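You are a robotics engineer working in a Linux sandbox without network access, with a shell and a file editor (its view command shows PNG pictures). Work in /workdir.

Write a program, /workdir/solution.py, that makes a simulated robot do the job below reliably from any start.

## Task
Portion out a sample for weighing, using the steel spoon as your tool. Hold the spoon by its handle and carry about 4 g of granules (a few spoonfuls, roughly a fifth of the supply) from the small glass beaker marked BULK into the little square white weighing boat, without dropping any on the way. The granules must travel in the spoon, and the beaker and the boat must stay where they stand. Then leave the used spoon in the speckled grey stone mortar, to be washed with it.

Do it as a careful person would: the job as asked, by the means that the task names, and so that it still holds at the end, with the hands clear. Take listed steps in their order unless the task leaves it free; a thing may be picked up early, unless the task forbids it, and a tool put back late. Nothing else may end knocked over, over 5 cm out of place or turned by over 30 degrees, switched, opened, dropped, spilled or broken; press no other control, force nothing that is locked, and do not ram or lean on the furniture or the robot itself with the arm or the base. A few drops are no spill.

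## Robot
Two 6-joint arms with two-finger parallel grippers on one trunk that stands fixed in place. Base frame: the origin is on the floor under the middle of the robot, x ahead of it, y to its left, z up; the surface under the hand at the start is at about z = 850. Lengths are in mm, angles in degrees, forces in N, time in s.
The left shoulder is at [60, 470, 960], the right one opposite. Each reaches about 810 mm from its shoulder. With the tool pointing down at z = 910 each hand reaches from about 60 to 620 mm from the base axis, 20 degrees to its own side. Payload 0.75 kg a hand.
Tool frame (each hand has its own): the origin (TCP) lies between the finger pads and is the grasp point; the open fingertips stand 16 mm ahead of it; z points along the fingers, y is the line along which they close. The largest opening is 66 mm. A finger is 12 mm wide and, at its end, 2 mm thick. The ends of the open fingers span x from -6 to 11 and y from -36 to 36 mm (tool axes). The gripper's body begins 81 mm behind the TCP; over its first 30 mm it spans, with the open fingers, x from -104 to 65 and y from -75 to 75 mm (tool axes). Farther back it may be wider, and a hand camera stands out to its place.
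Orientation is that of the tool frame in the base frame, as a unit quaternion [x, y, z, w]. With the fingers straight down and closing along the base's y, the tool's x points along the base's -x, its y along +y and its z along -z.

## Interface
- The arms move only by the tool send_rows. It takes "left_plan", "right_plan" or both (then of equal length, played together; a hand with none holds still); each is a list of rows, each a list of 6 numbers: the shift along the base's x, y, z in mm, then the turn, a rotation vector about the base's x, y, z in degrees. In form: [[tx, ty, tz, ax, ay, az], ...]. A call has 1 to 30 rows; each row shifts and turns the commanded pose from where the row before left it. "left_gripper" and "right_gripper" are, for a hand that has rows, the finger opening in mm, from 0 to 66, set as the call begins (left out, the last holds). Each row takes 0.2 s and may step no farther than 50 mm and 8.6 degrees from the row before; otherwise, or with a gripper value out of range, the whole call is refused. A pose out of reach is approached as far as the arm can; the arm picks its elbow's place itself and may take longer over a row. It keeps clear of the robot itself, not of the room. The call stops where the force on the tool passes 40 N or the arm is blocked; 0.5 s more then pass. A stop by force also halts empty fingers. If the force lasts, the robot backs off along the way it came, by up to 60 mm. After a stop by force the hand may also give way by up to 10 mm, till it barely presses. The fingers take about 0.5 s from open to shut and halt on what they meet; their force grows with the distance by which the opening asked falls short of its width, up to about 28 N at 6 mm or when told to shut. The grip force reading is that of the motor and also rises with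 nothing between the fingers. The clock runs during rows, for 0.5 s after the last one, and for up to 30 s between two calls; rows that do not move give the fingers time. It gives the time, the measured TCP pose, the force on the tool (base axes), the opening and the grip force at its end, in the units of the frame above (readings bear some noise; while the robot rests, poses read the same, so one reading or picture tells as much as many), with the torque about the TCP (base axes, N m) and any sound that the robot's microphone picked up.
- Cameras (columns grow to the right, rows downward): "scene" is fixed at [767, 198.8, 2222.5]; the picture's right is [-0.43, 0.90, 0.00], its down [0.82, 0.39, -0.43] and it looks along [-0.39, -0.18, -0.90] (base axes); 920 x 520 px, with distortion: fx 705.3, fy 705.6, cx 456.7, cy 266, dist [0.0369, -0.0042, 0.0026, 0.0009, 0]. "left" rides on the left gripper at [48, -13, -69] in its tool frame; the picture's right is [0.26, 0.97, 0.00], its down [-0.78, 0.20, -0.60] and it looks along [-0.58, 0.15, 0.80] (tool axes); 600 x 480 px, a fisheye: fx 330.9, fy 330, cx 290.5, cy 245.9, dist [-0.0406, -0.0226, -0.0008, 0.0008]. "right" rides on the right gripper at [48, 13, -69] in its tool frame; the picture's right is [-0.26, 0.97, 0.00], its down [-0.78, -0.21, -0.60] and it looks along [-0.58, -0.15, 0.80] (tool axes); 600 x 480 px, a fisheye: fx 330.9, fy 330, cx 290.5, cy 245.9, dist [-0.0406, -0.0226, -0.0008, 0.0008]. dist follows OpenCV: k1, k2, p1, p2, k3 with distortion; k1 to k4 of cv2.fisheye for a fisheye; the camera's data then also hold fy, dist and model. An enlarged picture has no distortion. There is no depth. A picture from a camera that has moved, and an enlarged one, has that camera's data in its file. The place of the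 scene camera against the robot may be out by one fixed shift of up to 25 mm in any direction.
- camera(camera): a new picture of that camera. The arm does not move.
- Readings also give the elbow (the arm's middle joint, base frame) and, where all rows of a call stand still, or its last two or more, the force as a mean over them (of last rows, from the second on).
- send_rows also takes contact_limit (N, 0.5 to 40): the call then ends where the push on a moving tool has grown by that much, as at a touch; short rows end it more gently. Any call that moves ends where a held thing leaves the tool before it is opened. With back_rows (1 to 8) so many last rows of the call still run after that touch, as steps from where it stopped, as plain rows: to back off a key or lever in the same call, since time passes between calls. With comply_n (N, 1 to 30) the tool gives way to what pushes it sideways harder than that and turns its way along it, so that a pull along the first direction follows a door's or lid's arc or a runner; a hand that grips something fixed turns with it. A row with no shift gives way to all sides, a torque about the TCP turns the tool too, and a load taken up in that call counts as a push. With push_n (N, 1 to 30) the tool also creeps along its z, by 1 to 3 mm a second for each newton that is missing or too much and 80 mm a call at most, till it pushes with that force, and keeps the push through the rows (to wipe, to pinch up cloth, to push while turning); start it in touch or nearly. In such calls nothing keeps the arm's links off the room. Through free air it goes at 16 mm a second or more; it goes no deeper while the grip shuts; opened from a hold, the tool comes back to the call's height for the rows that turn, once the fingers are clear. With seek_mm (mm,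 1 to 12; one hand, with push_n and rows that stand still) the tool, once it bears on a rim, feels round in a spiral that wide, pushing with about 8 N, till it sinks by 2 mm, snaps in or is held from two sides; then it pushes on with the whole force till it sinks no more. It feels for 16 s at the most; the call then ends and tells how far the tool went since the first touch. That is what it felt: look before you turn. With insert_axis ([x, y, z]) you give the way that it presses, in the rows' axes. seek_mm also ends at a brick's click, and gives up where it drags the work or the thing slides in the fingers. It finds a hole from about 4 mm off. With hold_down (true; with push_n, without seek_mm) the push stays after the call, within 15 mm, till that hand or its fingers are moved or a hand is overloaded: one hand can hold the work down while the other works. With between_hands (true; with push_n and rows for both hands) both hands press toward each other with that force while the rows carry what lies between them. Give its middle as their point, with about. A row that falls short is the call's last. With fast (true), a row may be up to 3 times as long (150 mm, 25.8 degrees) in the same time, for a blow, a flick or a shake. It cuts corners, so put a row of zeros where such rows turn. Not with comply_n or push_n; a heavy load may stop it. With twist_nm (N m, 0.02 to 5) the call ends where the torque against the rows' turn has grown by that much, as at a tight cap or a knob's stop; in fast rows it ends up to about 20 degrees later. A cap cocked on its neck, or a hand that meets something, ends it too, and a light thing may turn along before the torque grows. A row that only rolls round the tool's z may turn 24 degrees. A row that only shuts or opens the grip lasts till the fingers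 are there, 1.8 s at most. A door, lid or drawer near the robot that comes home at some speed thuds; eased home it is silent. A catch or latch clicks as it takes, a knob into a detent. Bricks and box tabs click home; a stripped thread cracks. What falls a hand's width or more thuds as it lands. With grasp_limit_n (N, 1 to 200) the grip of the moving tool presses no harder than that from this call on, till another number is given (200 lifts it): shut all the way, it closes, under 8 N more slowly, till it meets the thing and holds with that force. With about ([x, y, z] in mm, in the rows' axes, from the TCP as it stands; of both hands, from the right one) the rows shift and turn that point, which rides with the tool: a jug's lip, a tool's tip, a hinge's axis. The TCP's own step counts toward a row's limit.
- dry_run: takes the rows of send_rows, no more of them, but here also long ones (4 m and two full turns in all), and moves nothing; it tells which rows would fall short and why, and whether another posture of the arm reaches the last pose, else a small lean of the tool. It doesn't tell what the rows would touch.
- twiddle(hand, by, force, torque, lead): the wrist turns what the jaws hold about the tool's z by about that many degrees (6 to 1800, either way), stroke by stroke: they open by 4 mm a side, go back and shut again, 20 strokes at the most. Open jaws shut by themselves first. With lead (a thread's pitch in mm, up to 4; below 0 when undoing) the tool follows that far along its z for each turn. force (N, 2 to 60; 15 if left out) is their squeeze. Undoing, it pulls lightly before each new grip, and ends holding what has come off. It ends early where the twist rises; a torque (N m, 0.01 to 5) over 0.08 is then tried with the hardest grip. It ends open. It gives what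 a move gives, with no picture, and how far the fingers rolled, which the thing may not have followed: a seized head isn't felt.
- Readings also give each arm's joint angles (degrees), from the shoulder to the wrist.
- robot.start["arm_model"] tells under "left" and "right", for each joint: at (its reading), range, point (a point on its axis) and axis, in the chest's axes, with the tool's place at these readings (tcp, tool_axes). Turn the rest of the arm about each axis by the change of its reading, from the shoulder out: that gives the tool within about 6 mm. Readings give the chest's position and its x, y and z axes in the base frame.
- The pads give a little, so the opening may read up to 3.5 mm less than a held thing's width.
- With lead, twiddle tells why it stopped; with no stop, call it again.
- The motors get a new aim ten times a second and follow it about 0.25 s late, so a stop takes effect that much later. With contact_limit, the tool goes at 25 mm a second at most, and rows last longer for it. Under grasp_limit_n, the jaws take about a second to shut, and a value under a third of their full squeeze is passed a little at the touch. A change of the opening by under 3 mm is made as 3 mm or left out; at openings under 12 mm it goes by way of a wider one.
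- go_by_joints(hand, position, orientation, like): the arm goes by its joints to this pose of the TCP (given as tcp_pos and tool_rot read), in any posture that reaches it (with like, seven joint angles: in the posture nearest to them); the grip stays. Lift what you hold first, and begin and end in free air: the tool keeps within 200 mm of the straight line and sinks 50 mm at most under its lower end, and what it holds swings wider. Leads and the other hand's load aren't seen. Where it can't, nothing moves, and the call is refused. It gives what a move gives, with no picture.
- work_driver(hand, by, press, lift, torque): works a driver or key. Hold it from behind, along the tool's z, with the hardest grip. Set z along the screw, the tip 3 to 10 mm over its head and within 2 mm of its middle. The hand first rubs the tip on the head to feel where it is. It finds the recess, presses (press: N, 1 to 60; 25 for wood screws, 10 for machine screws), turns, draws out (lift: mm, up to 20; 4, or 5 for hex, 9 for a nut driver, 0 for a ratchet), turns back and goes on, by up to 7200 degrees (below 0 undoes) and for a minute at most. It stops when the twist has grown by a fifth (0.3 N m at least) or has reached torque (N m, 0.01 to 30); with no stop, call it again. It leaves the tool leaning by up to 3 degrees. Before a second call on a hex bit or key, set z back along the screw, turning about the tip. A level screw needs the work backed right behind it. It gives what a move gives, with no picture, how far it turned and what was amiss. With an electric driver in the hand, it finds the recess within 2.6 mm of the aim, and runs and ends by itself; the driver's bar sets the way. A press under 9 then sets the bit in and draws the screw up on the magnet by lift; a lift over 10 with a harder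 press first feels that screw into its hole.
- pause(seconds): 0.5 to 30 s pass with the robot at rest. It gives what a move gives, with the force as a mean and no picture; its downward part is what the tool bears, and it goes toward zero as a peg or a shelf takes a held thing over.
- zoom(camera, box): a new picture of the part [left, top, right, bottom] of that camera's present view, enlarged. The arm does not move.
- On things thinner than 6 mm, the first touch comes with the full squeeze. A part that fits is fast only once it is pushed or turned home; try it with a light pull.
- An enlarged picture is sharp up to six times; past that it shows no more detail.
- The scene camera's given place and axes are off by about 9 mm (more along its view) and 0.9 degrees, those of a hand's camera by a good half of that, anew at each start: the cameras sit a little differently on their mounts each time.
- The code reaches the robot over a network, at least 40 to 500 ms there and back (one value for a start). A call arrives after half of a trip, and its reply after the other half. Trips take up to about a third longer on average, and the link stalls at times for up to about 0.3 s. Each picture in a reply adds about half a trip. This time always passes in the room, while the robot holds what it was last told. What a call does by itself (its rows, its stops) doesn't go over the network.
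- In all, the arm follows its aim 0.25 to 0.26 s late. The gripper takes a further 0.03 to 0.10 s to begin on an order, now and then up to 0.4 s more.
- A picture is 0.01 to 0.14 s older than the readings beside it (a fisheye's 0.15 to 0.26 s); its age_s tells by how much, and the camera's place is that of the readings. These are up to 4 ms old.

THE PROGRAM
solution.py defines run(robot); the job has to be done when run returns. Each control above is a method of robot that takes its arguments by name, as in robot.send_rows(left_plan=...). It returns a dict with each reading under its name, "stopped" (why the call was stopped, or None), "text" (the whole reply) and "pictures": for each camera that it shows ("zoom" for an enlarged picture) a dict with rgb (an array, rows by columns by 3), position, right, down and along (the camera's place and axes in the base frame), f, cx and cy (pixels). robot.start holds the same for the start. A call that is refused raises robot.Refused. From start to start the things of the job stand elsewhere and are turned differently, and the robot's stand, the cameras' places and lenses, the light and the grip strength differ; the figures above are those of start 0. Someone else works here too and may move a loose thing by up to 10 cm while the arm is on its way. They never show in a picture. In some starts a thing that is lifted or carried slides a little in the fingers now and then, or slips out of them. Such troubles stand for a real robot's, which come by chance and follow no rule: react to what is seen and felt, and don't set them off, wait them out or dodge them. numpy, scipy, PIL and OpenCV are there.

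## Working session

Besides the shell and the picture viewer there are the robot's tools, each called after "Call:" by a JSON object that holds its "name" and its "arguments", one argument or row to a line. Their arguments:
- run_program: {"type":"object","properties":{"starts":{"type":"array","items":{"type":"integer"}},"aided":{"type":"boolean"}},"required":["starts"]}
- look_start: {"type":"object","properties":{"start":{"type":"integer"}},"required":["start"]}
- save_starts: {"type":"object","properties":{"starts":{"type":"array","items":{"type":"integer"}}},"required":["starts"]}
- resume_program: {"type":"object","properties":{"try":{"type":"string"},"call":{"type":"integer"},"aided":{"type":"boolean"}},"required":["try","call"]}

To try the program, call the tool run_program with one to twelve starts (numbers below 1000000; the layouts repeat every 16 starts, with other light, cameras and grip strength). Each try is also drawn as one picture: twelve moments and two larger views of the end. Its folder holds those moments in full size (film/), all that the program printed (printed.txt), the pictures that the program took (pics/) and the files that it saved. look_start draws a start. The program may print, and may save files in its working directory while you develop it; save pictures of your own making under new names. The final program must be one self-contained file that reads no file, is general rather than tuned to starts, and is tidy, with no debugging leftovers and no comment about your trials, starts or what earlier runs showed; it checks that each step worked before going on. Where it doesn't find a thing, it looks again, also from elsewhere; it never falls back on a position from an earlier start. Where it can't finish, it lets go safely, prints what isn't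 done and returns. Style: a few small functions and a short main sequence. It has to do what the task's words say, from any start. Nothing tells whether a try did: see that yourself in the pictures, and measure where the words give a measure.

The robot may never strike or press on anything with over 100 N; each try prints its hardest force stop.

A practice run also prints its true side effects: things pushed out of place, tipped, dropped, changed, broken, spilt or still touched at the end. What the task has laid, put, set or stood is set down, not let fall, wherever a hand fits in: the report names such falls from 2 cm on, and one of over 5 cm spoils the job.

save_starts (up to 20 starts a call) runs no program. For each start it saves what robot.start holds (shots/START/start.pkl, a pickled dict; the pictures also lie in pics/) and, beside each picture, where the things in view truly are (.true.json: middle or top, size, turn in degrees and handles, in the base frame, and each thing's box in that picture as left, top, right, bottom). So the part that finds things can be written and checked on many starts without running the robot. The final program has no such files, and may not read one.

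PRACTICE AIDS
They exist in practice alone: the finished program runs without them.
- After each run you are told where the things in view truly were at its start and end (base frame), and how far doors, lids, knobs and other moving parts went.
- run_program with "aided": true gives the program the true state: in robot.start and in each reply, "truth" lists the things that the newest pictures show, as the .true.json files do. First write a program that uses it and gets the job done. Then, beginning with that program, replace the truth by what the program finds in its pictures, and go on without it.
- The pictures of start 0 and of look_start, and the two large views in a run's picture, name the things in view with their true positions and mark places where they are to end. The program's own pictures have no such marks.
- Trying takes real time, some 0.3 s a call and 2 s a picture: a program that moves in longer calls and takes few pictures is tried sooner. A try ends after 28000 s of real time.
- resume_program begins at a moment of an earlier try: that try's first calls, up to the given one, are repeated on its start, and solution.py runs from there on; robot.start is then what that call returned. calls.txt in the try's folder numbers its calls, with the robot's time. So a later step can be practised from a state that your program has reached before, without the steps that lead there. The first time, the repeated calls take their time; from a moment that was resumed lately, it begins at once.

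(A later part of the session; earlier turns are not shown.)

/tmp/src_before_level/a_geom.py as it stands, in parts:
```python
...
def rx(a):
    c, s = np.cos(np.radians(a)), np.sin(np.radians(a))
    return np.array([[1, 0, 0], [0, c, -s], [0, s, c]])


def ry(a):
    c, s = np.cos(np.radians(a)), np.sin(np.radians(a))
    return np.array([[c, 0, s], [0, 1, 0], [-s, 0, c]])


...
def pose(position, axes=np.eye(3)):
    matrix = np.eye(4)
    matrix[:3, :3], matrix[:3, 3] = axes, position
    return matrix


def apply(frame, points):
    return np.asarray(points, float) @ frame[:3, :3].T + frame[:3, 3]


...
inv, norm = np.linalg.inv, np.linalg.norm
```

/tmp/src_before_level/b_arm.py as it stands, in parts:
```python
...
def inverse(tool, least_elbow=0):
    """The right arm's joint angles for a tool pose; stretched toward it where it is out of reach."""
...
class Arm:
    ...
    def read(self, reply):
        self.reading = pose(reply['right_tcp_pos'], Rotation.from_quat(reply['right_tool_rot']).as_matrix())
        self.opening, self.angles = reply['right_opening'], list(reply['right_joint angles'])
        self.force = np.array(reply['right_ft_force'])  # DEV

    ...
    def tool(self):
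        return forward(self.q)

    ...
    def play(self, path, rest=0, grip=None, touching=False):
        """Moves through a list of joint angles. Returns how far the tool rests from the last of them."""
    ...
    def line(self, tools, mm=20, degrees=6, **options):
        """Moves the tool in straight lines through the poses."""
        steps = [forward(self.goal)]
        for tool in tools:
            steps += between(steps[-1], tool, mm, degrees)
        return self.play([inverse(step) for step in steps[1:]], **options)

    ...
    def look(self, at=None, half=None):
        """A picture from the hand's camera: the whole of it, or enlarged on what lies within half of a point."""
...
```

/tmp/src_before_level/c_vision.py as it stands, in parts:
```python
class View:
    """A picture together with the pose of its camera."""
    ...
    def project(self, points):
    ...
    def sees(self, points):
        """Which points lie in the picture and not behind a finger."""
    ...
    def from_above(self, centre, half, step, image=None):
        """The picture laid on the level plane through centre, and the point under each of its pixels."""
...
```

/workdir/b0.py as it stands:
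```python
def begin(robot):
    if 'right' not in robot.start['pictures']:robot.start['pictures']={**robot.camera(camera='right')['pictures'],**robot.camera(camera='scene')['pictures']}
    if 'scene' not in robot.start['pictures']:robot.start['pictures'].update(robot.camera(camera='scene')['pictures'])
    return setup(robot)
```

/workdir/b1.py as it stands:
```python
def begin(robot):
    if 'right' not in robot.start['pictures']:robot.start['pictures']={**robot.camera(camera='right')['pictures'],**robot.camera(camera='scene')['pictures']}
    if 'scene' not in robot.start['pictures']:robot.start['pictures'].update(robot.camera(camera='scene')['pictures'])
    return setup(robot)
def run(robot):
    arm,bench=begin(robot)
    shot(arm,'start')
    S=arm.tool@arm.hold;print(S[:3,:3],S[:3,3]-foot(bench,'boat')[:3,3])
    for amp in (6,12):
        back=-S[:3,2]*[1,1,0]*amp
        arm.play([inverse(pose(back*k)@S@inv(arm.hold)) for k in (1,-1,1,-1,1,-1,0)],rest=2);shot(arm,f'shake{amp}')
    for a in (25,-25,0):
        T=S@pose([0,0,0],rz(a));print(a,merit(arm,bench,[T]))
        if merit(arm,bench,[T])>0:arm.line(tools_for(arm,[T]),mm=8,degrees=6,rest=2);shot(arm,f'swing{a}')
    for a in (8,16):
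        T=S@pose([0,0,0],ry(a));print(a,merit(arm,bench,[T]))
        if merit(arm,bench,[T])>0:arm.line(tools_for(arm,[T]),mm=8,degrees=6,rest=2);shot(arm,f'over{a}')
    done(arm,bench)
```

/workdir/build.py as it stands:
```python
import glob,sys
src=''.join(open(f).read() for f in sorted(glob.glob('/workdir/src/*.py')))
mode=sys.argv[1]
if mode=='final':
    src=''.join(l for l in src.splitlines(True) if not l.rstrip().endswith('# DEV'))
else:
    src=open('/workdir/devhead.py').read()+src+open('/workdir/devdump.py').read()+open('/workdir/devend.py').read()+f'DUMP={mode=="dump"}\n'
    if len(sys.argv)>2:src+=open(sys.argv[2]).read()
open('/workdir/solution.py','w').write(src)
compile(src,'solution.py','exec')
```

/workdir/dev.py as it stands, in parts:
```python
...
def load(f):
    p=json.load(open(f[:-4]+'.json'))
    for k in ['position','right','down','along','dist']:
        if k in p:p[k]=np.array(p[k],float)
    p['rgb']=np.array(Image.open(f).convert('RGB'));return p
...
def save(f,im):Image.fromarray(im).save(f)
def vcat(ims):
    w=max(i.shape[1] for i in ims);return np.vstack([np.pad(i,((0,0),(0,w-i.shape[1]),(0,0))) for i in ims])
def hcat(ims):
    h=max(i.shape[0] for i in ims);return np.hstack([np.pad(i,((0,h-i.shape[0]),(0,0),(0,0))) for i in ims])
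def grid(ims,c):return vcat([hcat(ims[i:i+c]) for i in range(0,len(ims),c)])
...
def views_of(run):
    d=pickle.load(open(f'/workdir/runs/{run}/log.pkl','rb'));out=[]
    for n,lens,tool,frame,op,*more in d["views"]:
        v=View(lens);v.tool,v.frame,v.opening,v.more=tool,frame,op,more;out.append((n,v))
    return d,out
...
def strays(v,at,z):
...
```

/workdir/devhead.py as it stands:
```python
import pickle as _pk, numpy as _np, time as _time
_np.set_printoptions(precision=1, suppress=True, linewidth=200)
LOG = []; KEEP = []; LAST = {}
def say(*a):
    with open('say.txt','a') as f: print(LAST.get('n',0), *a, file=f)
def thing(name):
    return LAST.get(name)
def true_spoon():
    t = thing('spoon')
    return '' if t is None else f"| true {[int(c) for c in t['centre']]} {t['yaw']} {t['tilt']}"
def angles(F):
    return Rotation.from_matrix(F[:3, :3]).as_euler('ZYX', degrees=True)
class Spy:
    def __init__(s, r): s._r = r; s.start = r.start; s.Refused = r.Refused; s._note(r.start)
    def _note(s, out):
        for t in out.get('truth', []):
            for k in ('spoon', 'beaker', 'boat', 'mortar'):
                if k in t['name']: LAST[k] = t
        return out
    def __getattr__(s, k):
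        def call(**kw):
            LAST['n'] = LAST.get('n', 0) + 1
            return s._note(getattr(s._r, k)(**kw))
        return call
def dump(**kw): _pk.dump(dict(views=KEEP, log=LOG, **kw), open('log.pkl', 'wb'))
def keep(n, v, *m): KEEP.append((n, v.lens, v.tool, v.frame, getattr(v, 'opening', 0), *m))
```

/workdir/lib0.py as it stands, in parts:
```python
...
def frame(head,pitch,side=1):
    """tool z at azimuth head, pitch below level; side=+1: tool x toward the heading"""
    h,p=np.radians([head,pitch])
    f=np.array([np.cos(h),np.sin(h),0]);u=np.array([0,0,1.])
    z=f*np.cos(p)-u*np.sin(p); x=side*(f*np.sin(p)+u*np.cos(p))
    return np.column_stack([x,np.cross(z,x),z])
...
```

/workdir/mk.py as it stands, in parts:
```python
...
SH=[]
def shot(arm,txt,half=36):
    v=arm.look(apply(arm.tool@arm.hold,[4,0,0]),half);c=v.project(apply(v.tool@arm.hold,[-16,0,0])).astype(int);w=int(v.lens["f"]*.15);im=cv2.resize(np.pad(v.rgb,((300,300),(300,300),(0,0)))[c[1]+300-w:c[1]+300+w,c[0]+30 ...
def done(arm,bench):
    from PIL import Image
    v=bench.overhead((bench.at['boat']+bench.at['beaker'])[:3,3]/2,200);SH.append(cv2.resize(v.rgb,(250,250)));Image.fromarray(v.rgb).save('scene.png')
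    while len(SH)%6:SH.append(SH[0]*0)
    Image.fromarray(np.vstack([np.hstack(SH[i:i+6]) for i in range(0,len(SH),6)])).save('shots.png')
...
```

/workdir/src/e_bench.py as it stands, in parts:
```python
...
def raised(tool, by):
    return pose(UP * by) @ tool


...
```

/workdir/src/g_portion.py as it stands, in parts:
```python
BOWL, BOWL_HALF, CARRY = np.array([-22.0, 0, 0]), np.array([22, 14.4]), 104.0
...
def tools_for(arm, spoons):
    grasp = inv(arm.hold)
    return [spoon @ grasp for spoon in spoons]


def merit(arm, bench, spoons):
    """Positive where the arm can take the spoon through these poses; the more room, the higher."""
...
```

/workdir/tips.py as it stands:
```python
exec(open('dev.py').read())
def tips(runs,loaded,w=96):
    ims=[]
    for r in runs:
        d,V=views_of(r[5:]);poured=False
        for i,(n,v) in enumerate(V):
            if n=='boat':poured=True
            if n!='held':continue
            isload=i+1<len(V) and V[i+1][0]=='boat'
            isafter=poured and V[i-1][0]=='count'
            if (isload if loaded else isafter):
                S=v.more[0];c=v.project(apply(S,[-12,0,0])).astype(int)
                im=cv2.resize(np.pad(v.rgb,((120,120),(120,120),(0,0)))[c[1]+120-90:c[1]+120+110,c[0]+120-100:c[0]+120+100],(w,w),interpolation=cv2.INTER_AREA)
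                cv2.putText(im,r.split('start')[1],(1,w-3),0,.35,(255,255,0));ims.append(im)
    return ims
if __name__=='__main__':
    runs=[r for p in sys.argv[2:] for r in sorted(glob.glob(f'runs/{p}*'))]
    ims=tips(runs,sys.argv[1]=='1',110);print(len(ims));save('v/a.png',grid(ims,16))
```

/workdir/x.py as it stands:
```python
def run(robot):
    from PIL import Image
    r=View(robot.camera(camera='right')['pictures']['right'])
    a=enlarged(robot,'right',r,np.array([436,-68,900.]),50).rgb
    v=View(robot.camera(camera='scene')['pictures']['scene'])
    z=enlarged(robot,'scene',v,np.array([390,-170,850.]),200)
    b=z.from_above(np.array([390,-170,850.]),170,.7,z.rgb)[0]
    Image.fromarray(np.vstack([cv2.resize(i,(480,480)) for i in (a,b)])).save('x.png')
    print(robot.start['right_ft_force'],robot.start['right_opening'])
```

Call:
{"name": "run_program", "arguments": {
  "starts": [127,137,130,131,132,129,128,136]
}}

```text
start 127: the program ran to its end; ended at 455 s after 255 calls; force stops 0; side effects: none; picture: runs/046_start127/film.png
truly, at the start (base frame, mm): sampling spoon middle [351.0, -250.0, 857.0], turned -100.0 degrees; beaker middle [365.0, -127.0, 886.0], turned 75.0 degrees; weighing boat middle [481.0, 36.0, 858.0], turned 80.0 degrees; mortar middle [374.0, 175.0, 895.0], turned 99.0 degrees; granulate jar cap middle [598.0, -450.0, 927.0], turned -96.0 degrees
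truly, at the end (base frame, mm): sampling spoon middle [397.0, 162.0, 922.0], turned 136.0 degrees; beaker middle [363.0, -121.0, 886.0], turned 75.0 degrees; weighing boat middle [481.0, 34.0, 858.0], turned 78.0 degrees; mortar middle [374.0, 175.0, 895.0], turned 99.0 degrees; bench towel middle [421.0, 748.0, 851.0], its own corners [[300.0, 899.0, 852.0], [308.0, 601.0, 852.0], [532.0, 602.0, 851.0], [523.0, 899.0, 851.0]], 100% lying open; granulate jar cap middle [598.0, -450.0, 927.0], turned -96.0 degrees; blister pouch middle [628.0, 570.0, 854.0], turned -96.0 degrees; release card middle [568.0, -670.0, 851.0], turned -86.0 degrees; granulate jar middle [598.0, -450.0, 891.0], turned -96.0 degrees; blister pouch middle [628.0, 680.0, 854.0], turned -91.0 degrees
truly, parts that move: prep bench fourth drawer slides from 0 (shut) to 380 (open) mm: 0 at the start, 0 to 0 on the way, 0 at the end; prep bench third top drawer slides from 0 (shut) to 380 (open) mm: 0 at the start, 0 to 0 on the way, 0 at the end; prep bench fifth drawer slides from 0 (shut) to 380 (open) mm: 0 at the start, 0 to 0 on the way, 0 at the end
the boat holds about 0.0 g
the boat holds about 1.2 g
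the boat holds about 1.9 g
the boat holds about 2.7 g
the boat holds about 3.4 g
the boat holds about 4.0 g

start 137: the program ran to its end; ended at 512 s after 274 calls; force stops 0; side effects: none; picture: runs/046_start137/film.png
truly, at the start (base frame, mm): sampling spoon middle [476.0, -339.0, 857.0], turned 146.0 degrees; beaker middle [440.0, -68.0, 886.0], turned -62.0 degrees; weighing boat middle [284.0, -41.0, 858.0], turned 152.0 degrees; mortar middle [325.0, 215.0, 895.0], turned -122.0 degrees; granulate jar cap middle [548.0, -450.0, 927.0], turned -96.0 degrees; granulate jar middle [548.0, -450.0, 891.0], turned -96.0 degrees
truly, at the end (base frame, mm): sampling spoon middle [339.0, 177.0, 928.0], turned 110.0 degrees; beaker middle [436.0, -67.0, 886.0], turned -68.0 degrees; weighing boat middle [284.0, -41.0, 858.0], turned 152.0 degrees; mortar middle [325.0, 215.0, 895.0], turned -122.0 degrees; bench towel middle [371.0, 748.0, 851.0], its own corners [[250.0, 899.0, 852.0], [258.0, 601.0, 852.0], [482.0, 602.0, 851.0], [473.0, 899.0, 851.0]], 100% lying open; granulate jar cap middle [548.0, -450.0, 927.0], turned -96.0 degrees; blister pouch middle [578.0, 570.0, 854.0], turned -96.0 degrees; blister pouch middle [578.0, 680.0, 854.0], turned -91.0 degrees; granulate jar middle [548.0, -450.0, 891.0], turned -96.0 degrees; release card middle [518.0, -670.0, 851.0], turned -86.0 degrees
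truly, parts that move: prep bench fourth drawer slides from 0 (shut) to 380 (open) mm: 0 at the start, 0 to 0 on the way, 0 at the end; prep bench third top drawer slides from 0 (shut) to 380 (open) mm: 0 at the start, 0 to 0 on the way, 0 at the end
the boat holds about 0.0 g
the boat holds about 1.6 g
the boat holds about 2.4 g
the boat holds about 3.1 g
the boat holds about 3.5 g
the boat holds about 3.6 g
the boat holds about 3.8 g

start 130: the program ran to its end; ended at 372 s after 192 calls; force stops 0; side effects: none; picture: runs/046_start130/film.png
truly, at the start (base frame, mm): sampling spoon middle [407.0, -250.0, 857.0], turned -123.0 degrees; beaker middle [244.0, -156.0, 886.0], turned -32.0 degrees; weighing boat middle [387.0, -2.0, 858.0], turned 160.0 degrees; mortar middle [267.0, 246.0, 895.0], turned -171.0 degrees; granulate jar cap middle [498.0, -450.0, 927.0], turned -96.0 degrees; granulate jar middle [498.0, -450.0, 891.0], turned -96.0 degrees
truly, at the end (base frame, mm): sampling spoon middle [290.0, 214.0, 929.0], turned 119.0 degrees; beaker middle [241.0, -149.0, 886.0], turned -33.0 degrees; weighing boat middle [387.0, -2.0, 858.0], turned 160.0 degrees; mortar middle [267.0, 246.0, 895.0], turned -171.0 degrees; granulate jar cap middle [498.0, -450.0, 927.0], turned -96.0 degrees; bench towel middle [321.0, 748.0, 851.0], its own corners [[200.0, 899.0, 852.0], [208.0, 601.0, 852.0], [432.0, 602.0, 851.0], [423.0, 899.0, 851.0]], 100% lying open; blister pouch middle [528.0, 570.0, 854.0], turned -96.0 degrees; granulate jar middle [498.0, -450.0, 891.0], turned -96.0 degrees; release card middle [468.0, -670.0, 851.0], turned -86.0 degrees; blister pouch middle [528.0, 680.0, 854.0], turned -91.0 degrees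; blister pouch middle [528.0, 790.0, 854.0], turned -86.0 degrees
truly, parts that move: prep bench fourth drawer slides from 0 (shut) to 380 (open) mm: 0 at the start, 0 to 0 on the way, 0 at the end
the boat holds about 0.0 g
the boat holds about 1.7 g
the boat holds about 2.7 g
the boat holds about 3.5 g
the boat holds about 4.1 g

start 131: the program ran to its end; ended at 487 s after 219 calls; force stops 0; side effects: none; picture: runs/046_start131/film.png
truly, at the start (base frame, mm): sampling spoon middle [282.0, -270.0, 857.0], turned 113.0 degrees; beaker middle [294.0, -87.0, 886.0], turned -141.0 degrees; weighing boat middle [404.0, 27.0, 858.0], turned -18.0 degrees; mortar middle [413.0, 256.0, 895.0], turned -80.0 degrees; granulate jar cap middle [548.0, -350.0, 927.0], turned -96.0 degrees; granulate jar middle [548.0, -350.0, 891.0], turned -96.0 degrees
truly, at the end (base frame, mm): sampling spoon middle [415.0, 216.0, 929.0], turned 83.0 degrees; beaker middle [290.0, -82.0, 886.0], turned -141.0 degrees; weighing boat middle [404.0, 27.0, 858.0], turned -18.0 degrees; mortar middle [413.0, 256.0, 895.0], turned -80.0 degrees; marker pen middle [418.0, -770.0, 859.0], turned -60.0 degrees; release card middle [518.0, -570.0, 851.0], turned -86.0 degrees; blister pouch middle [578.0, 670.0, 854.0], turned -96.0 degrees; bench towel middle [371.0, 848.0, 851.0], its own corners [[250.0, 999.0, 852.0], [258.0, 701.0, 852.0], [482.0, 702.0, 851.0], [473.0, 999.0, 851.0]], 100% lying open; granulate jar cap middle [548.0, -350.0, 927.0], turned -96.0 degrees; blister pouch middle [578.0, 780.0, 854.0], turned -91.0 degrees; granulate jar middle [548.0, -350.0, 891.0], turned -96.0 degrees
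the boat holds about 0.0 g
the boat holds about 1.5 g
the boat holds about 2.1 g
the boat holds about 3.0 g
the boat holds about 3.4 g
the boat holds about 3.8 g

start 132: the program ran to its end; ended at 497 s after 223 calls; force stops 0; side effects: none; picture: runs/046_start132/film.png
truly, at the start (base frame, mm): sampling spoon middle [353.0, -270.0, 857.0], turned -110.0 degrees; beaker middle [398.0, -120.0, 886.0], turned 49.0 degrees; weighing boat middle [431.0, 67.0, 858.0], turned 102.0 degrees; mortar middle [353.0, 249.0, 895.0], turned 60.0 degrees; granulate jar cap middle [548.0, -350.0, 927.0], turned -96.0 degrees
truly, at the end (base frame, mm): sampling spoon middle [367.0, 211.0, 929.0], turned 106.0 degrees; beaker middle [402.0, -124.0, 886.0], turned 44.0 degrees; weighing boat middle [432.0, 66.0, 858.0], turned 101.0 degrees; mortar middle [353.0, 249.0, 895.0], turned 60.0 degrees; marker pen middle [418.0, -770.0, 859.0], turned -60.0 degrees; release card middle [518.0, -570.0, 851.0], turned -86.0 degrees; blister pouch middle [578.0, 670.0, 854.0], turned -96.0 degrees; bench towel middle [371.0, 848.0, 851.0], its own corners [[250.0, 999.0, 852.0], [258.0, 701.0, 852.0], [482.0, 702.0, 851.0], [473.0, 999.0, 851.0]], 100% lying open; granulate jar cap middle [548.0, -350.0, 927.0], turned -96.0 degrees; granulate jar middle [548.0, -350.0, 891.0], turned -96.0 degrees
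truly, parts that move: prep bench fourth drawer slides from 0 (shut) to 380 (open) mm: 0 at the start, 0 to 0 on the way, 0 at the end
the boat holds about 0.0 g
the boat holds about 1.3 g
the boat holds about 2.8 g
the boat holds about 3.3 g
the boat holds about 3.9 g

start 129: the program ran to its end; ended at 441 s after 216 calls; force stops 0; side effects: none; picture: runs/046_start129/film.png
truly, at the start (base frame, mm): sampling spoon middle [345.0, -227.0, 857.0], turned -76.0 degrees; beaker middle [406.0, -67.0, 886.0], turned -26.0 degrees; weighing boat middle [291.0, 24.0, 858.0], turned -179.0 degrees; mortar middle [310.0, 231.0, 895.0], turned -164.0 degrees; granulate jar cap middle [548.0, -400.0, 927.0], turned -96.0 degrees
truly, at the end (base frame, mm): sampling spoon middle [332.0, 216.0, 922.0], turned 131.0 degrees; beaker middle [402.0, -63.0, 886.0], turned -25.0 degrees; weighing boat middle [291.0, 24.0, 858.0], turned -179.0 degrees; mortar middle [310.0, 231.0, 895.0], turned -164.0 degrees; bench towel middle [371.0, 798.0, 851.0], its own corners [[250.0, 949.0, 852.0], [258.0, 651.0, 852.0], [482.0, 652.0, 851.0], [473.0, 949.0, 851.0]], 100% lying open; blister pouch middle [578.0, 620.0, 854.0], turned -96.0 degrees; granulate jar cap middle [548.0, -400.0, 927.0], turned -96.0 degrees; release card middle [518.0, -620.0, 851.0], turned -86.0 degrees; granulate jar middle [548.0, -400.0, 891.0], turned -96.0 degrees; blister pouch middle [578.0, 730.0, 854.0], turned -91.0 degrees
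truly, parts that move: prep bench fourth drawer slides from 0 (shut) to 380 (open) mm: 0 at the start, 0 to 0 on the way, 0 at the end
the boat holds about 0.0 g
the boat holds about 2.0 g
the boat holds about 2.6 g
the boat holds about 3.3 g
the boat holds about 4.0 g

start 128: the program ran to its end; ended at 597 s after 259 calls; force stops 0; side effects: none; picture: runs/046_start128/film.png
truly, at the start (base frame, mm): sampling spoon middle [358.0, -390.0, 857.0], turned 176.0 degrees; beaker middle [429.0, -215.0, 886.0], turned -27.0 degrees; weighing boat middle [374.0, -35.0, 858.0], turned 178.0 degrees; mortar middle [368.0, 181.0, 895.0], turned -114.0 degrees; blister pouch middle [578.0, 520.0, 854.0], turned -96.0 degrees; bench towel middle [371.0, 698.0, 851.0], its own corners [[250.0, 849.0, 852.0], [258.0, 551.0, 852.0], [482.0, 552.0, 851.0], [473.0, 849.0, 851.0]], 100% lying open; blister pouch middle [578.0, 630.0, 854.0], turned -91.0 degrees; granulate jar cap middle [548.0, -500.0, 927.0], turned -96.0 degrees; granulate jar middle [548.0, -500.0, 891.0], turned -96.0 degrees; blister pouch middle [578.0, 740.0, 854.0], turned -86.0 degrees
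truly, at the end (base frame, mm): sampling spoon middle [394.0, 147.0, 930.0], turned 127.0 degrees; beaker middle [427.0, -210.0, 886.0], turned -28.0 degrees; weighing boat middle [374.0, -35.0, 858.0], turned 178.0 degrees; mortar middle [368.0, 181.0, 895.0], turned -114.0 degrees; bench towel middle [371.0, 698.0, 851.0], its own corners [[250.0, 849.0, 852.0], [258.0, 551.0, 852.0], [482.0, 552.0, 851.0], [473.0, 849.0, 851.0]], 100% lying open; granulate jar cap middle [548.0, -500.0, 927.0], turned -96.0 degrees; blister pouch middle [578.0, 520.0, 854.0], turned -96.0 degrees; granulate jar middle [548.0, -500.0, 891.0], turned -96.0 degrees; blister pouch middle [578.0, 630.0, 854.0], turned -91.0 degrees; release card middle [518.0, -720.0, 851.0], turned -86.0 degrees; blister pouch middle [578.0, 740.0, 854.0], turned -86.0 degrees
truly, parts that move: prep bench fourth drawer slides from 0 (shut) to 380 (open) mm: 0 at the start, 0 to 0 on the way, 0 at the end; prep bench third top drawer slides from 0 (shut) to 380 (open) mm: 0 at the start, 0 to 0 on the way, 0 at the end
the boat holds about 0.0 g
the boat holds about 0.9 g
the boat holds about 1.8 g
the boat holds about 2.4 g
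the boat holds about 3.5 g
the boat holds about 3.5 g
the boat holds about 3.9 g

start 136: the program ran to its end; ended at 603 s after 262 calls; force stops 0; side effects: none; picture: runs/046_start136/film.png
truly, at the start (base frame, mm): sampling spoon middle [341.0, -200.0, 857.0], turned 107.0 degrees; beaker middle [447.0, -77.0, 886.0], turned -154.0 degrees; weighing boat middle [321.0, 52.0, 858.0], turned -70.0 degrees; mortar middle [323.0, 266.0, 895.0], turned 101.0 degrees
truly, at the end (base frame, mm): sampling spoon middle [327.0, 241.0, 922.0], turned 87.0 degrees; beaker middle [441.0, -72.0, 886.0], turned -154.0 degrees; weighing boat middle [321.0, 51.0, 858.0], turned -70.0 degrees; mortar middle [323.0, 266.0, 895.0], turned 101.0 degrees; bench towel middle [371.0, 798.0, 851.0], its own corners [[250.0, 949.0, 852.0], [259.0, 651.0, 852.0], [482.0, 652.0, 851.0], [474.0, 948.0, 851.0]], 100% lying open; blister pouch middle [579.0, 620.0, 854.0], turned -96.0 degrees; release card middle [518.0, -620.0, 851.0], turned -86.0 degrees; granulate jar middle [548.0, -400.0, 891.0], turned -96.0 degrees; blister pouch middle [579.0, 730.0, 854.0], turned -91.0 degrees
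truly, parts that move: prep bench fourth drawer slides from 0 (shut) to 380 (open) mm: 0 at the start, 0 to 0 on the way, 0 at the end
the boat holds about 0.0 g
the boat holds about 1.9 g
the boat holds about 1.9 g
the boat holds about 2.8 g
the boat holds about 3.4 g
the boat holds about 3.7 g
the boat holds about 3.9 g
```

```bash
cd /workdir && python rep.py 046; python yl.py 046 | head -9; grep -h "tip over" runs/046*/say.txt | tr '\n' ' '; python tips.py 1 046_start136 046_start128 046_start137; cp v/a.png v/b.png;  python tips.py 0 046_start136 046_start128 046_start137; python -c "
exec(open('dev.py').read())
save('v/c.png',vcat([np.array(Image.open(f'v/{k}.png')) for k in 'ba']))"
```

```text
046_start127 g ['1.2', '1.92', '2.72', '3.42', '4.05'] push ['3.8', '1.3', '-0.8', '2.1', '0.5'] over 107.0 takes 2 minshare 0.65 chg ['1178'] stops 0 strays 0
046_start128 g ['0.91', '1.76', '2.39', '3.54', '3.53', '3.89'] push ['0.1', '-0.8', '0.5', '3.1', '1.8', '0.3'] over 108.0 takes 1 minshare 0.62 chg ['1081'] stops 0 strays 0
046_start129 g ['1.98', '2.56', '3.32', '3.96'] push ['1.3', '2.4', '2.2', '0.1'] over 107.0 takes 2 minshare 0.6 chg ['1077'] stops 0 strays 0
046_start130 g ['1.7', '2.74', '3.5', '4.1'] push ['3.3', '1.8', '1.4', '1.1'] over 107.0 takes 1 minshare 0.64 chg ['1009'] stops 0 strays 1
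046_start131 g ['1.54', '2.11', '2.99', '3.36', '3.76'] push ['3.2', '1.4', '0.4', '0.7', '1.3'] over 107.0 takes 1 minshare 0.62 chg ['1122'] stops 0 strays 0
046_start132 g ['1.34', '2.85', '3.32', '3.9'] push ['1.3', '4.5', '1.0', '-2.6'] over 107.0 takes 2 minshare 0.72 chg ['1047'] stops 0 strays 0
046_start136 g ['1.9', '1.88', '2.85', '3.39', '3.65', '3.95'] push ['1.8', '2.0', '0.5', '0.9', '2.4', '-0.1'] over 107.0 takes 1 minshare 0.68 chg ['1453'] stops 0 strays 0
046_start137 g ['1.59', '2.39', '3.14', '3.55', '3.64', '3.83'] push ['2.0', '2.1', '-0.2', '-0.2', '-0.7', '1.6'] over 108.0 takes 2 minshare 0.65 chg ['1358'] stops 0 strays 0
40
0 8 yield [0.91 1.11 1.56 1.92 1.98] push [0.1  0.94 1.9  3.45 3.8 ] reach 22.2
1 8 yield [-0.02  0.39  0.76  1.18  1.51] push [-0.8   0.67  1.9   3.03  4.5 ] reach 21.3
2 8 yield [0.47 0.58 0.76 0.91 0.97] push [-0.8  -0.38  0.5   1.64  2.2 ] reach 20.6
3 8 yield [0.37 0.4  0.59 0.83 1.15] push [-2.6  -0.92  0.8   2.4   3.1 ] reach 20.8
4 5 yield [-0.01  0.03  0.26  0.54  0.63] push [-0.7  -0.22  1.3   2.16  2.4 ] reach 21.2
5 3 yield [0.19 0.21 0.3  0.35 0.36] push [-0.1  -0.02  0.3   1.34  1.6 ] reach 21.6
miss mean [ 0.86  0.31 -0.42 -0.3  -0.3   0.53  0.16 -0.07 -0.18  0.04 -0.22  0.22 -0.29 -0.2  -0.33]
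miss sd [0.93 1.04 1.45 0.78 0.97 1.59 0.61 0.8  0.94 0.65 0.72 1.05 0.8  0.84 0.95]
240 tip over 11.425344692003707 244 tip over 1.866507086408665 200 tip over 12.210803773987633 177 tip over 15.792223283606663 206 tip over 12.151858928826346 210 tip over -2.0001303894412388 247 tip over -0.631402869214007 259 tip over -0.4582024609392974 18
18
```

View /workdir/v/c.png

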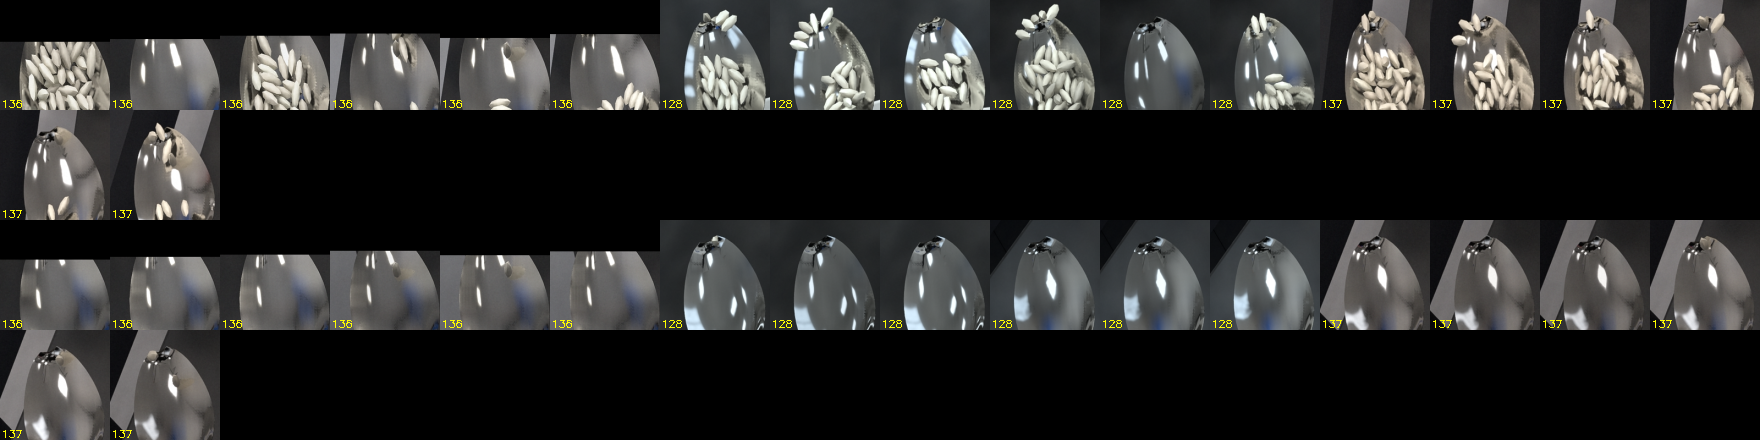

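```bash
cd /workdir && cat > bench_pic.py <<'E'
exec(open('dev.py').read())
ims=[]
for p in sys.argv[1:]:
  for r in sorted(glob.glob(f'runs/{p}*')):
    d,V=views_of(r[5:]);v=[v for n,v in V if n=='sall'][0]
    S=strays(v,d['at'],d['z']);print(r,[(p-d['at']['boat'][:3,3]).round() for p in S])
    c=np.r_[(d['at']['boat']+d['at']['beaker'])[:2,3]/2,d['z']]
    im,P=v.from_above(c,(170,260),.7,v.rgb);im=im.copy()
    for p in S:cv2.circle(im,tuple(((p-P[0,0])[:2]/.7).astype(int)),12,(255,0,0),1)
    ims.append(im)
save('v/a.png',grid(ims,4))
E
python bench_pic.py 046_start130 046_start136 046_start128; python tips.py 1 046_start130 >/dev/null; cp v/a.png v/b.png; python tips.py 0 046_start130; cp v/a.png v/c.png;  python bench_pic.py 046_start130 046_start136 046_start128 >/dev/null; python -c "
exec(open('dev.py').read())
o=lambda k:np.array(Image.open(f'v/{k}.png'))
save('v/c.png',vcat([o('a'),hcat([o('b'),o('c')])]))"; grep -E "plan|misses|pushed" runs/046_start130/say.txt
```

```text
runs/046_start130 [array([-104.,  -62.,  -13.]), array([-24.,  32., -13.]), array([-77., 185., -13.])]
runs/046_start136 [array([105., -93., -15.])]
runs/046_start128 [array([ 84., 143., -13.])]
4
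48 plan (110, 0) (110, 0, 80, -90) [16.1 15.8 16.8] 57 74
59 misses [0.6 1.8 0.1] [-1.   0.1 -0.6] [ 0.  -0.5 -0.9] [ 0.1  0.1 -1.1] [ 0.1 -0.1 -1.4]
62 pushed 3.3 expected 0.0
78 plan (110, 0) (100, 0, 80, -90) [16.2 16.3 16.8] 57 75
92 misses [2.4 0.5 0. ] [-1.8 -1.4 -0.2] [-0.5 -1.  -0.2] [ 0.  -0.4 -0.5] [0.8 1.  0.1]
95 pushed 1.8 expected 2.7
111 plan (110, 0) (100, 0, 80, -90) [16.2 16.3 16.7] 56 82
125 misses [ 1.  -1.   1.2] [-1.4 -0.   0.1] [-0.   0.2  0.8] [-0.3  1.  -0.8] [-0.  -0.7 -1. ]
128 pushed 1.4 expected 3.74
144 plan (110, 0) (100, 0, 80, -90) [16.1 16.2 16.7] 56 83
156 misses [3.6 0.6 1. ] [ 0.5  0.1 -0.4] [ 0.3 -0.  -1.1] [1.9 0.2 1.4] [-1.2 -0.8  0.9]
159 pushed 1.1 expected 4.26
```

View /workdir/v/c.png

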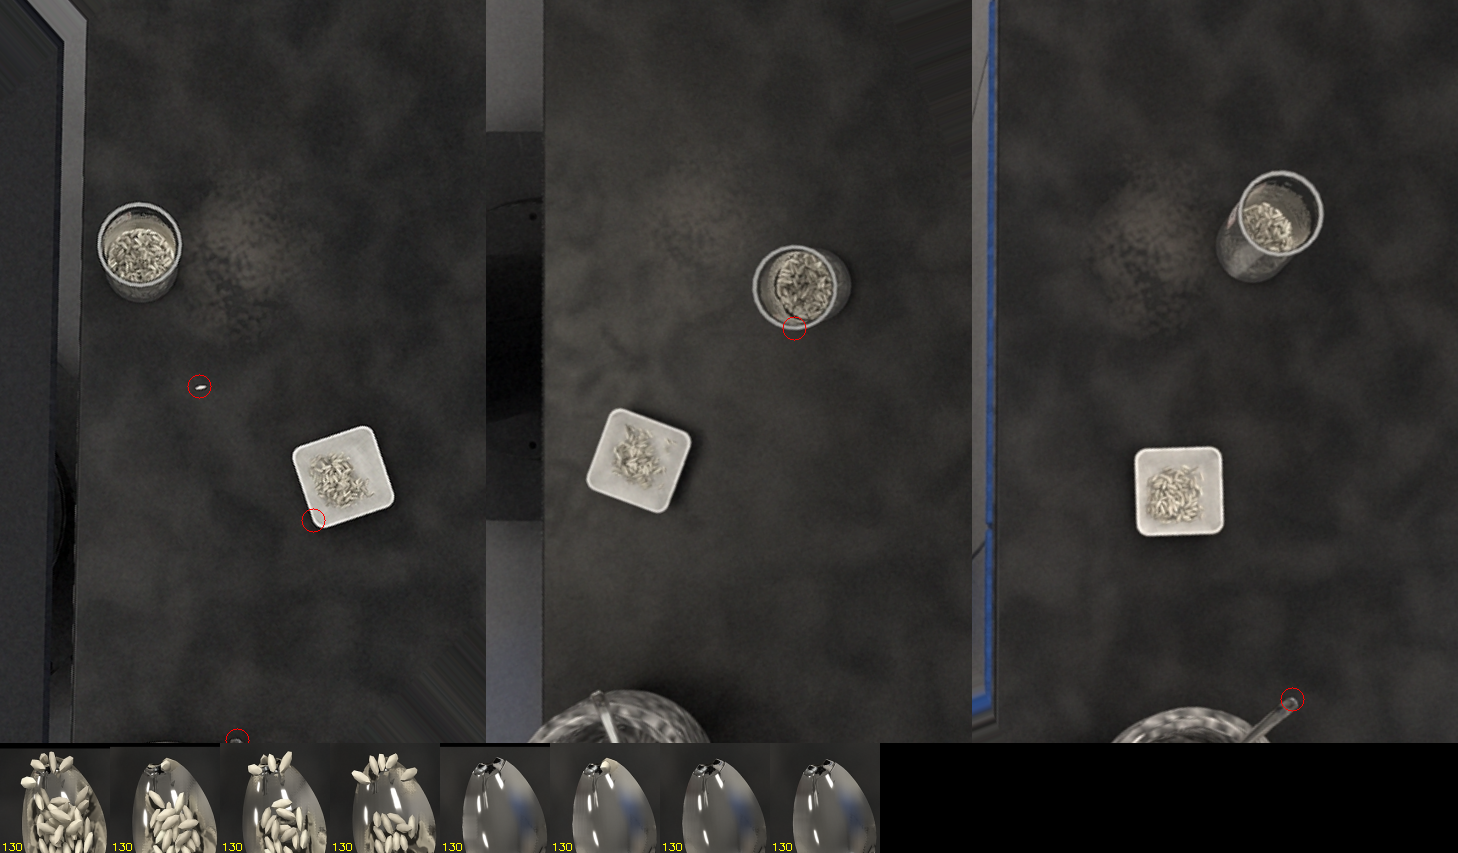

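```bash
cd /workdir && python - <<'E'
s=open('mk.py').read()
a=s.index('def shot');b=s.index('def done')
s=s[:a]+'''def shot(arm,txt):
    v=arm.look(apply(arm.tool@arm.hold,[-40,0,0]),45);c=v.project(apply(v.tool@arm.hold,[-18,0,0])).astype(int);im=cv2.resize(np.pad(v.rgb,((150,150),(150,150),(0,0)))[c[1]+40:c[1]+280,c[0]+30:c[0]+270],(250,250));cv2.putText(im,txt,(1,245),0,.5,(255,255,0));SH.append(im)
'''+s[b:]
open('mk.py','w').write(s)
E
cat b0.py - > b1.py <<'E'
def run(robot):
    arm,bench=begin(robot)
    shot(arm,'start')
    S=arm.tool@arm.hold
    about=lambda R,up=0:raised(S@pose(BOWL)@pose([0,0,0],R)@pose(-BOWL),up)
    robot.pause(seconds=10);shot(arm,'wait')
    for ax,amp in ((0,5),(1,5),(2,8),(0,10),(1,10)):
        arm.play([inverse(pose(S[:3,ax]*amp*k)@S@inv(arm.hold)) for k in (1,-1,1,-1,1,-1,0)],rest=2);shot(arm,f'shake{ax} {amp}')
    for n,R in (('roll20',rx(20)),('roll-20',rx(-20)),('back32',ry(-32)),('back42',ry(-42))):
        T=about(R,10);print(n,merit(arm,bench,[T]))
        if merit(arm,bench,[T])>0:arm.line(tools_for(arm,[T]),mm=8,degrees=4,rest=2);shot(arm,n)
    arm.line(tools_for(arm,[S]),mm=8,degrees=4,rest=2);shot(arm,'level')
    done(arm,bench)
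E
python mk.py 046_start130 0 b1.py
```

```text
(no output)
```

Call:
{"name": "resume_program", "arguments": {
  "try": "046_start130",
  "call": 61
}}

```text
start 130: the program ran to its end; ended at 144 s after 25 calls; force stops 0; side effects: scoop is still touched; something was spilt; picture: runs/047_start130/film.png
truly, at the start (base frame, mm): sampling spoon middle [407.0, -250.0, 857.0], turned -123.0 degrees; beaker middle [244.0, -156.0, 886.0], turned -32.0 degrees; weighing boat middle [387.0, -2.0, 858.0], turned 160.0 degrees; mortar middle [267.0, 246.0, 895.0], turned -171.0 degrees; granulate jar cap middle [498.0, -450.0, 927.0], turned -96.0 degrees; granulate jar middle [498.0, -450.0, 891.0], turned -96.0 degrees
truly, at the end (base frame, mm): sampling spoon middle [264.0, -205.0, 954.0], turned 111.0 degrees; beaker middle [243.0, -153.0, 886.0], turned -33.0 degrees; weighing boat middle [387.0, -2.0, 858.0], turned 160.0 degrees; mortar middle [267.0, 246.0, 895.0], turned -171.0 degrees; granulate jar cap middle [498.0, -450.0, 927.0], turned -96.0 degrees; granulate jar middle [498.0, -450.0, 891.0], turned -96.0 degrees; bench towel middle [321.0, 748.0, 851.0], its own corners [[200.0, 899.0, 852.0], [208.0, 601.0, 852.0], [432.0, 602.0, 851.0], [423.0, 899.0, 851.0]], 100% lying open; blister pouch middle [528.0, 570.0, 854.0], turned -96.0 degrees; blister pouch middle [528.0, 680.0, 854.0], turned -91.0 degrees; blister pouch middle [528.0, 790.0, 854.0], turned -86.0 degrees; test sieve middle [678.0, -282.0, 867.0], turned -90.0 degrees; test sieve middle [678.0, -152.0, 867.0], turned -90.0 degrees
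roll20 17.05216234708521
roll-20 16.10295997875823
back32 7.349743454264692
back42 -23.259021865801596
```

```bash
cd /workdir && cat runs/047_start130/printed.txt
```

```text
roll20 17.05216234708521
roll-20 16.10295997875823
back32 7.349743454264692
back42 -23.259021865801596
```

View /workdir/runs/047_start130/shots.png

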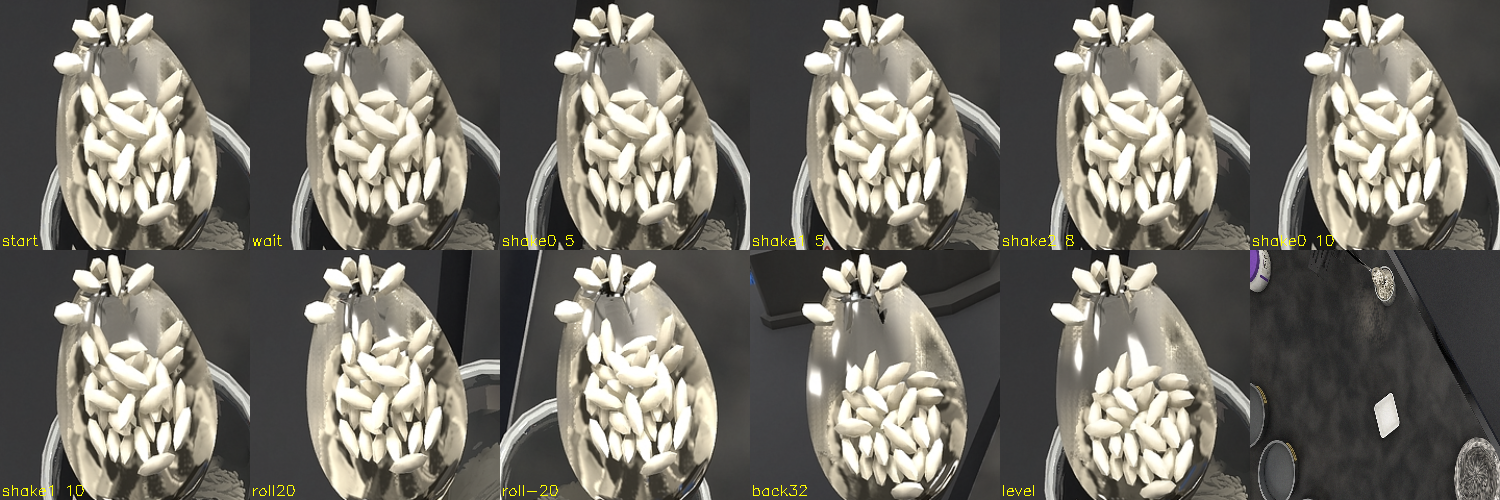

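```bash
cd /workdir && cat > when.py <<'E'
exec(open('dev.py').read())
r=sys.argv[1];p=np.array([*map(float,sys.argv[2:4]),851.]);ims=[]
for f in sorted(glob.glob(f'runs/{r}/pics/*.png')):
    v=View(load(f))
    if v.sees(p[None])[0] and (p-v.frame[:3,3])@v.frame[:3,2]>0:
        im=cv2.resize(v.from_above(p,25,.4,v.rgb)[0],(120,120));cv2.putText(im,os.path.basename(f)[:-4],(1,115),0,.4,(255,255,0));ims.append(im)
save('v/a.png',grid(ims,12))
E
python when.py 046_start130 283 -62; grep -E "pushed|over|grams" runs/046_start130/say.txt | cut -c1-30| tr '\n' ';'; ls runs/046_start130/pics | wc -l;  ls runs/046_start130/pics | tail -3
```

```text
29 grams 0.0 [0. 0. 0.] reach ;62 pushed 3.3 expected 0.0;70 over 108.0;77 grams 1.7 [-8.4  1.5  0. ] ;95 pushed 1.8 expected 2.7;103 over 107.0;110 grams 2.74 [-4.6  0.6  0. ;128 pushed 1.4 expected 3.74;136 over 108.0;143 grams 3.5 [-3.1  2.1  0. ];159 pushed 1.1 expected 4.26;167 over 107.0;174 grams 4.1 [-2.3  1.7  0. ];177 tip over 15.79222328360666;134
226_zoom.png
227_zoom.json
227_zoom.png
```

View /workdir/v/a.png

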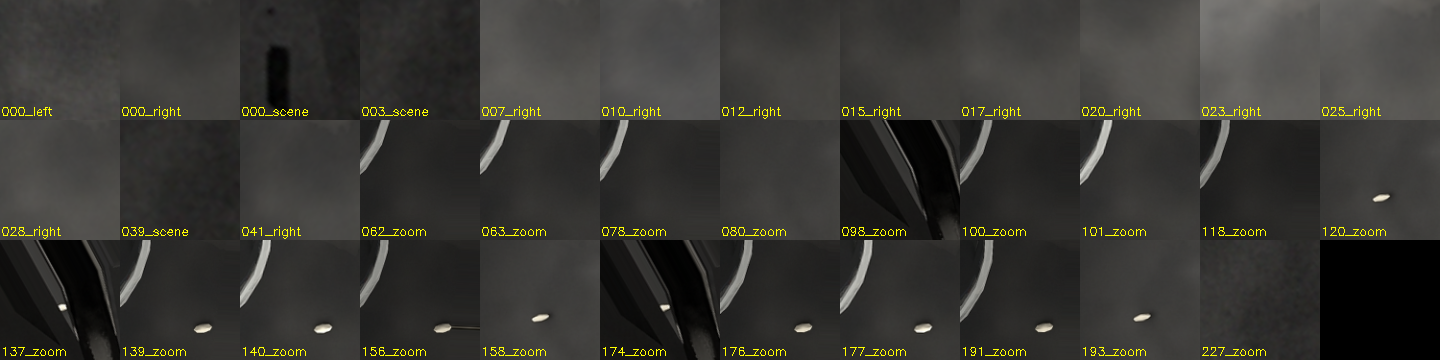

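```bash
cd /workdir && python -c "
exec(open('dev.py').read())
save('v/a.png',hcat([np.array(Image.open(f'runs/046_start130/pics/{k}_zoom.png').convert('RGB')) for k in (118,120)]))"
```

```text
(no output)
```

View /workdir/v/a.png

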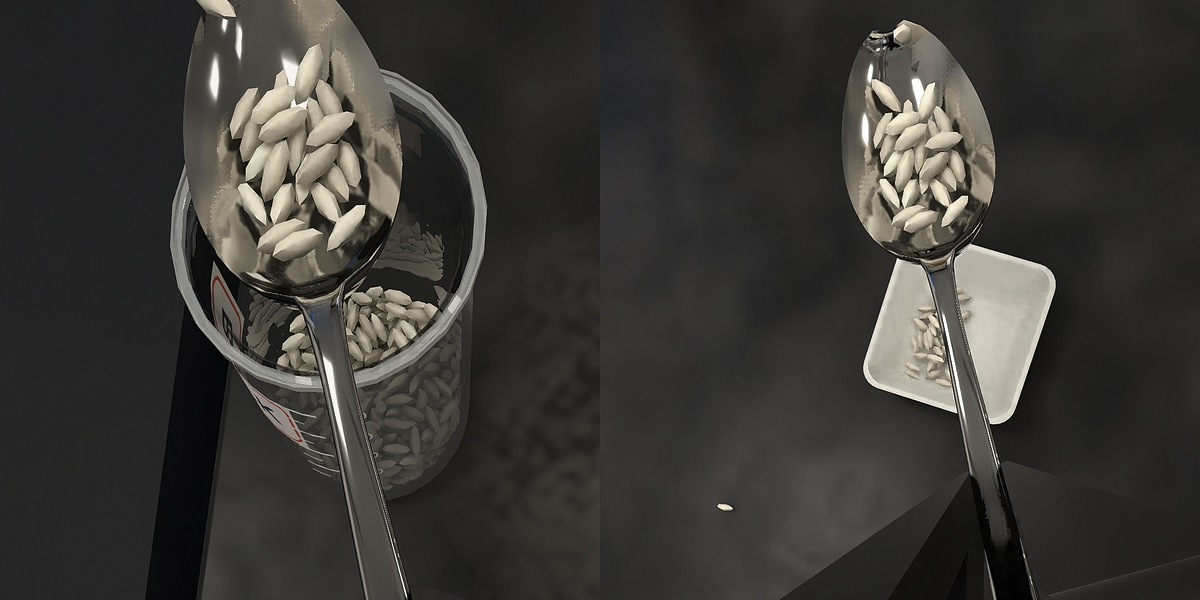

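```bash
cd /workdir && cat b0.py - > b1.py <<'E'
def run(robot):
    arm,bench=begin(robot)
    shot(arm,'start')
    S=arm.tool@arm.hold
    for i in range(5):robot.pause(seconds=1.5);shot(arm,'wait')
    for ax,amp in ((0,5),(1,5),(2,8),(0,10),(1,10)):
        arm.play([inverse(pose(S[:3,ax]*amp*k)@S@inv(arm.hold)) for k in (1,-1,1,-1,1,-1,0)],rest=2);shot(arm,f'shake{ax} {amp}')
    done(arm,bench)
E
python mk.py 046_start130 1 b1.py
```

```text
(no output)
```

Call:
{"name": "resume_program", "arguments": {
  "try": "046_start130",
  "call": 94
}}

```text
start 130: the program ran to its end; ended at 198 s after 25 calls; force stops 0; side effects: scoop is still touched; picture: runs/048_start130/film.png
truly, at the start (base frame, mm): sampling spoon middle [407.0, -250.0, 857.0], turned -123.0 degrees; beaker middle [244.0, -156.0, 886.0], turned -32.0 degrees; weighing boat middle [387.0, -2.0, 858.0], turned 160.0 degrees; mortar middle [267.0, 246.0, 895.0], turned -171.0 degrees; granulate jar cap middle [498.0, -450.0, 927.0], turned -96.0 degrees; granulate jar middle [498.0, -450.0, 891.0], turned -96.0 degrees
truly, at the end (base frame, mm): sampling spoon middle [263.0, -207.0, 949.0], turned 111.0 degrees; beaker middle [242.0, -151.0, 886.0], turned -33.0 degrees; weighing boat middle [387.0, -2.0, 858.0], turned 160.0 degrees; mortar middle [267.0, 246.0, 895.0], turned -171.0 degrees; granulate jar cap middle [498.0, -450.0, 927.0], turned -96.0 degrees; granulate jar middle [498.0, -450.0, 891.0], turned -96.0 degrees; bench towel middle [321.0, 748.0, 851.0], its own corners [[200.0, 899.0, 852.0], [208.0, 601.0, 852.0], [432.0, 602.0, 851.0], [423.0, 899.0, 851.0]], 100% lying open; blister pouch middle [528.0, 570.0, 854.0], turned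 -96.0 degrees; blister pouch middle [528.0, 680.0, 854.0], turned -91.0 degrees; blister pouch middle [528.0, 790.0, 854.0], turned -86.0 degrees; test sieve middle [678.0, -282.0, 867.0], turned -90.0 degrees; test sieve middle [678.0, -152.0, 867.0], turned -90.0 degrees
```

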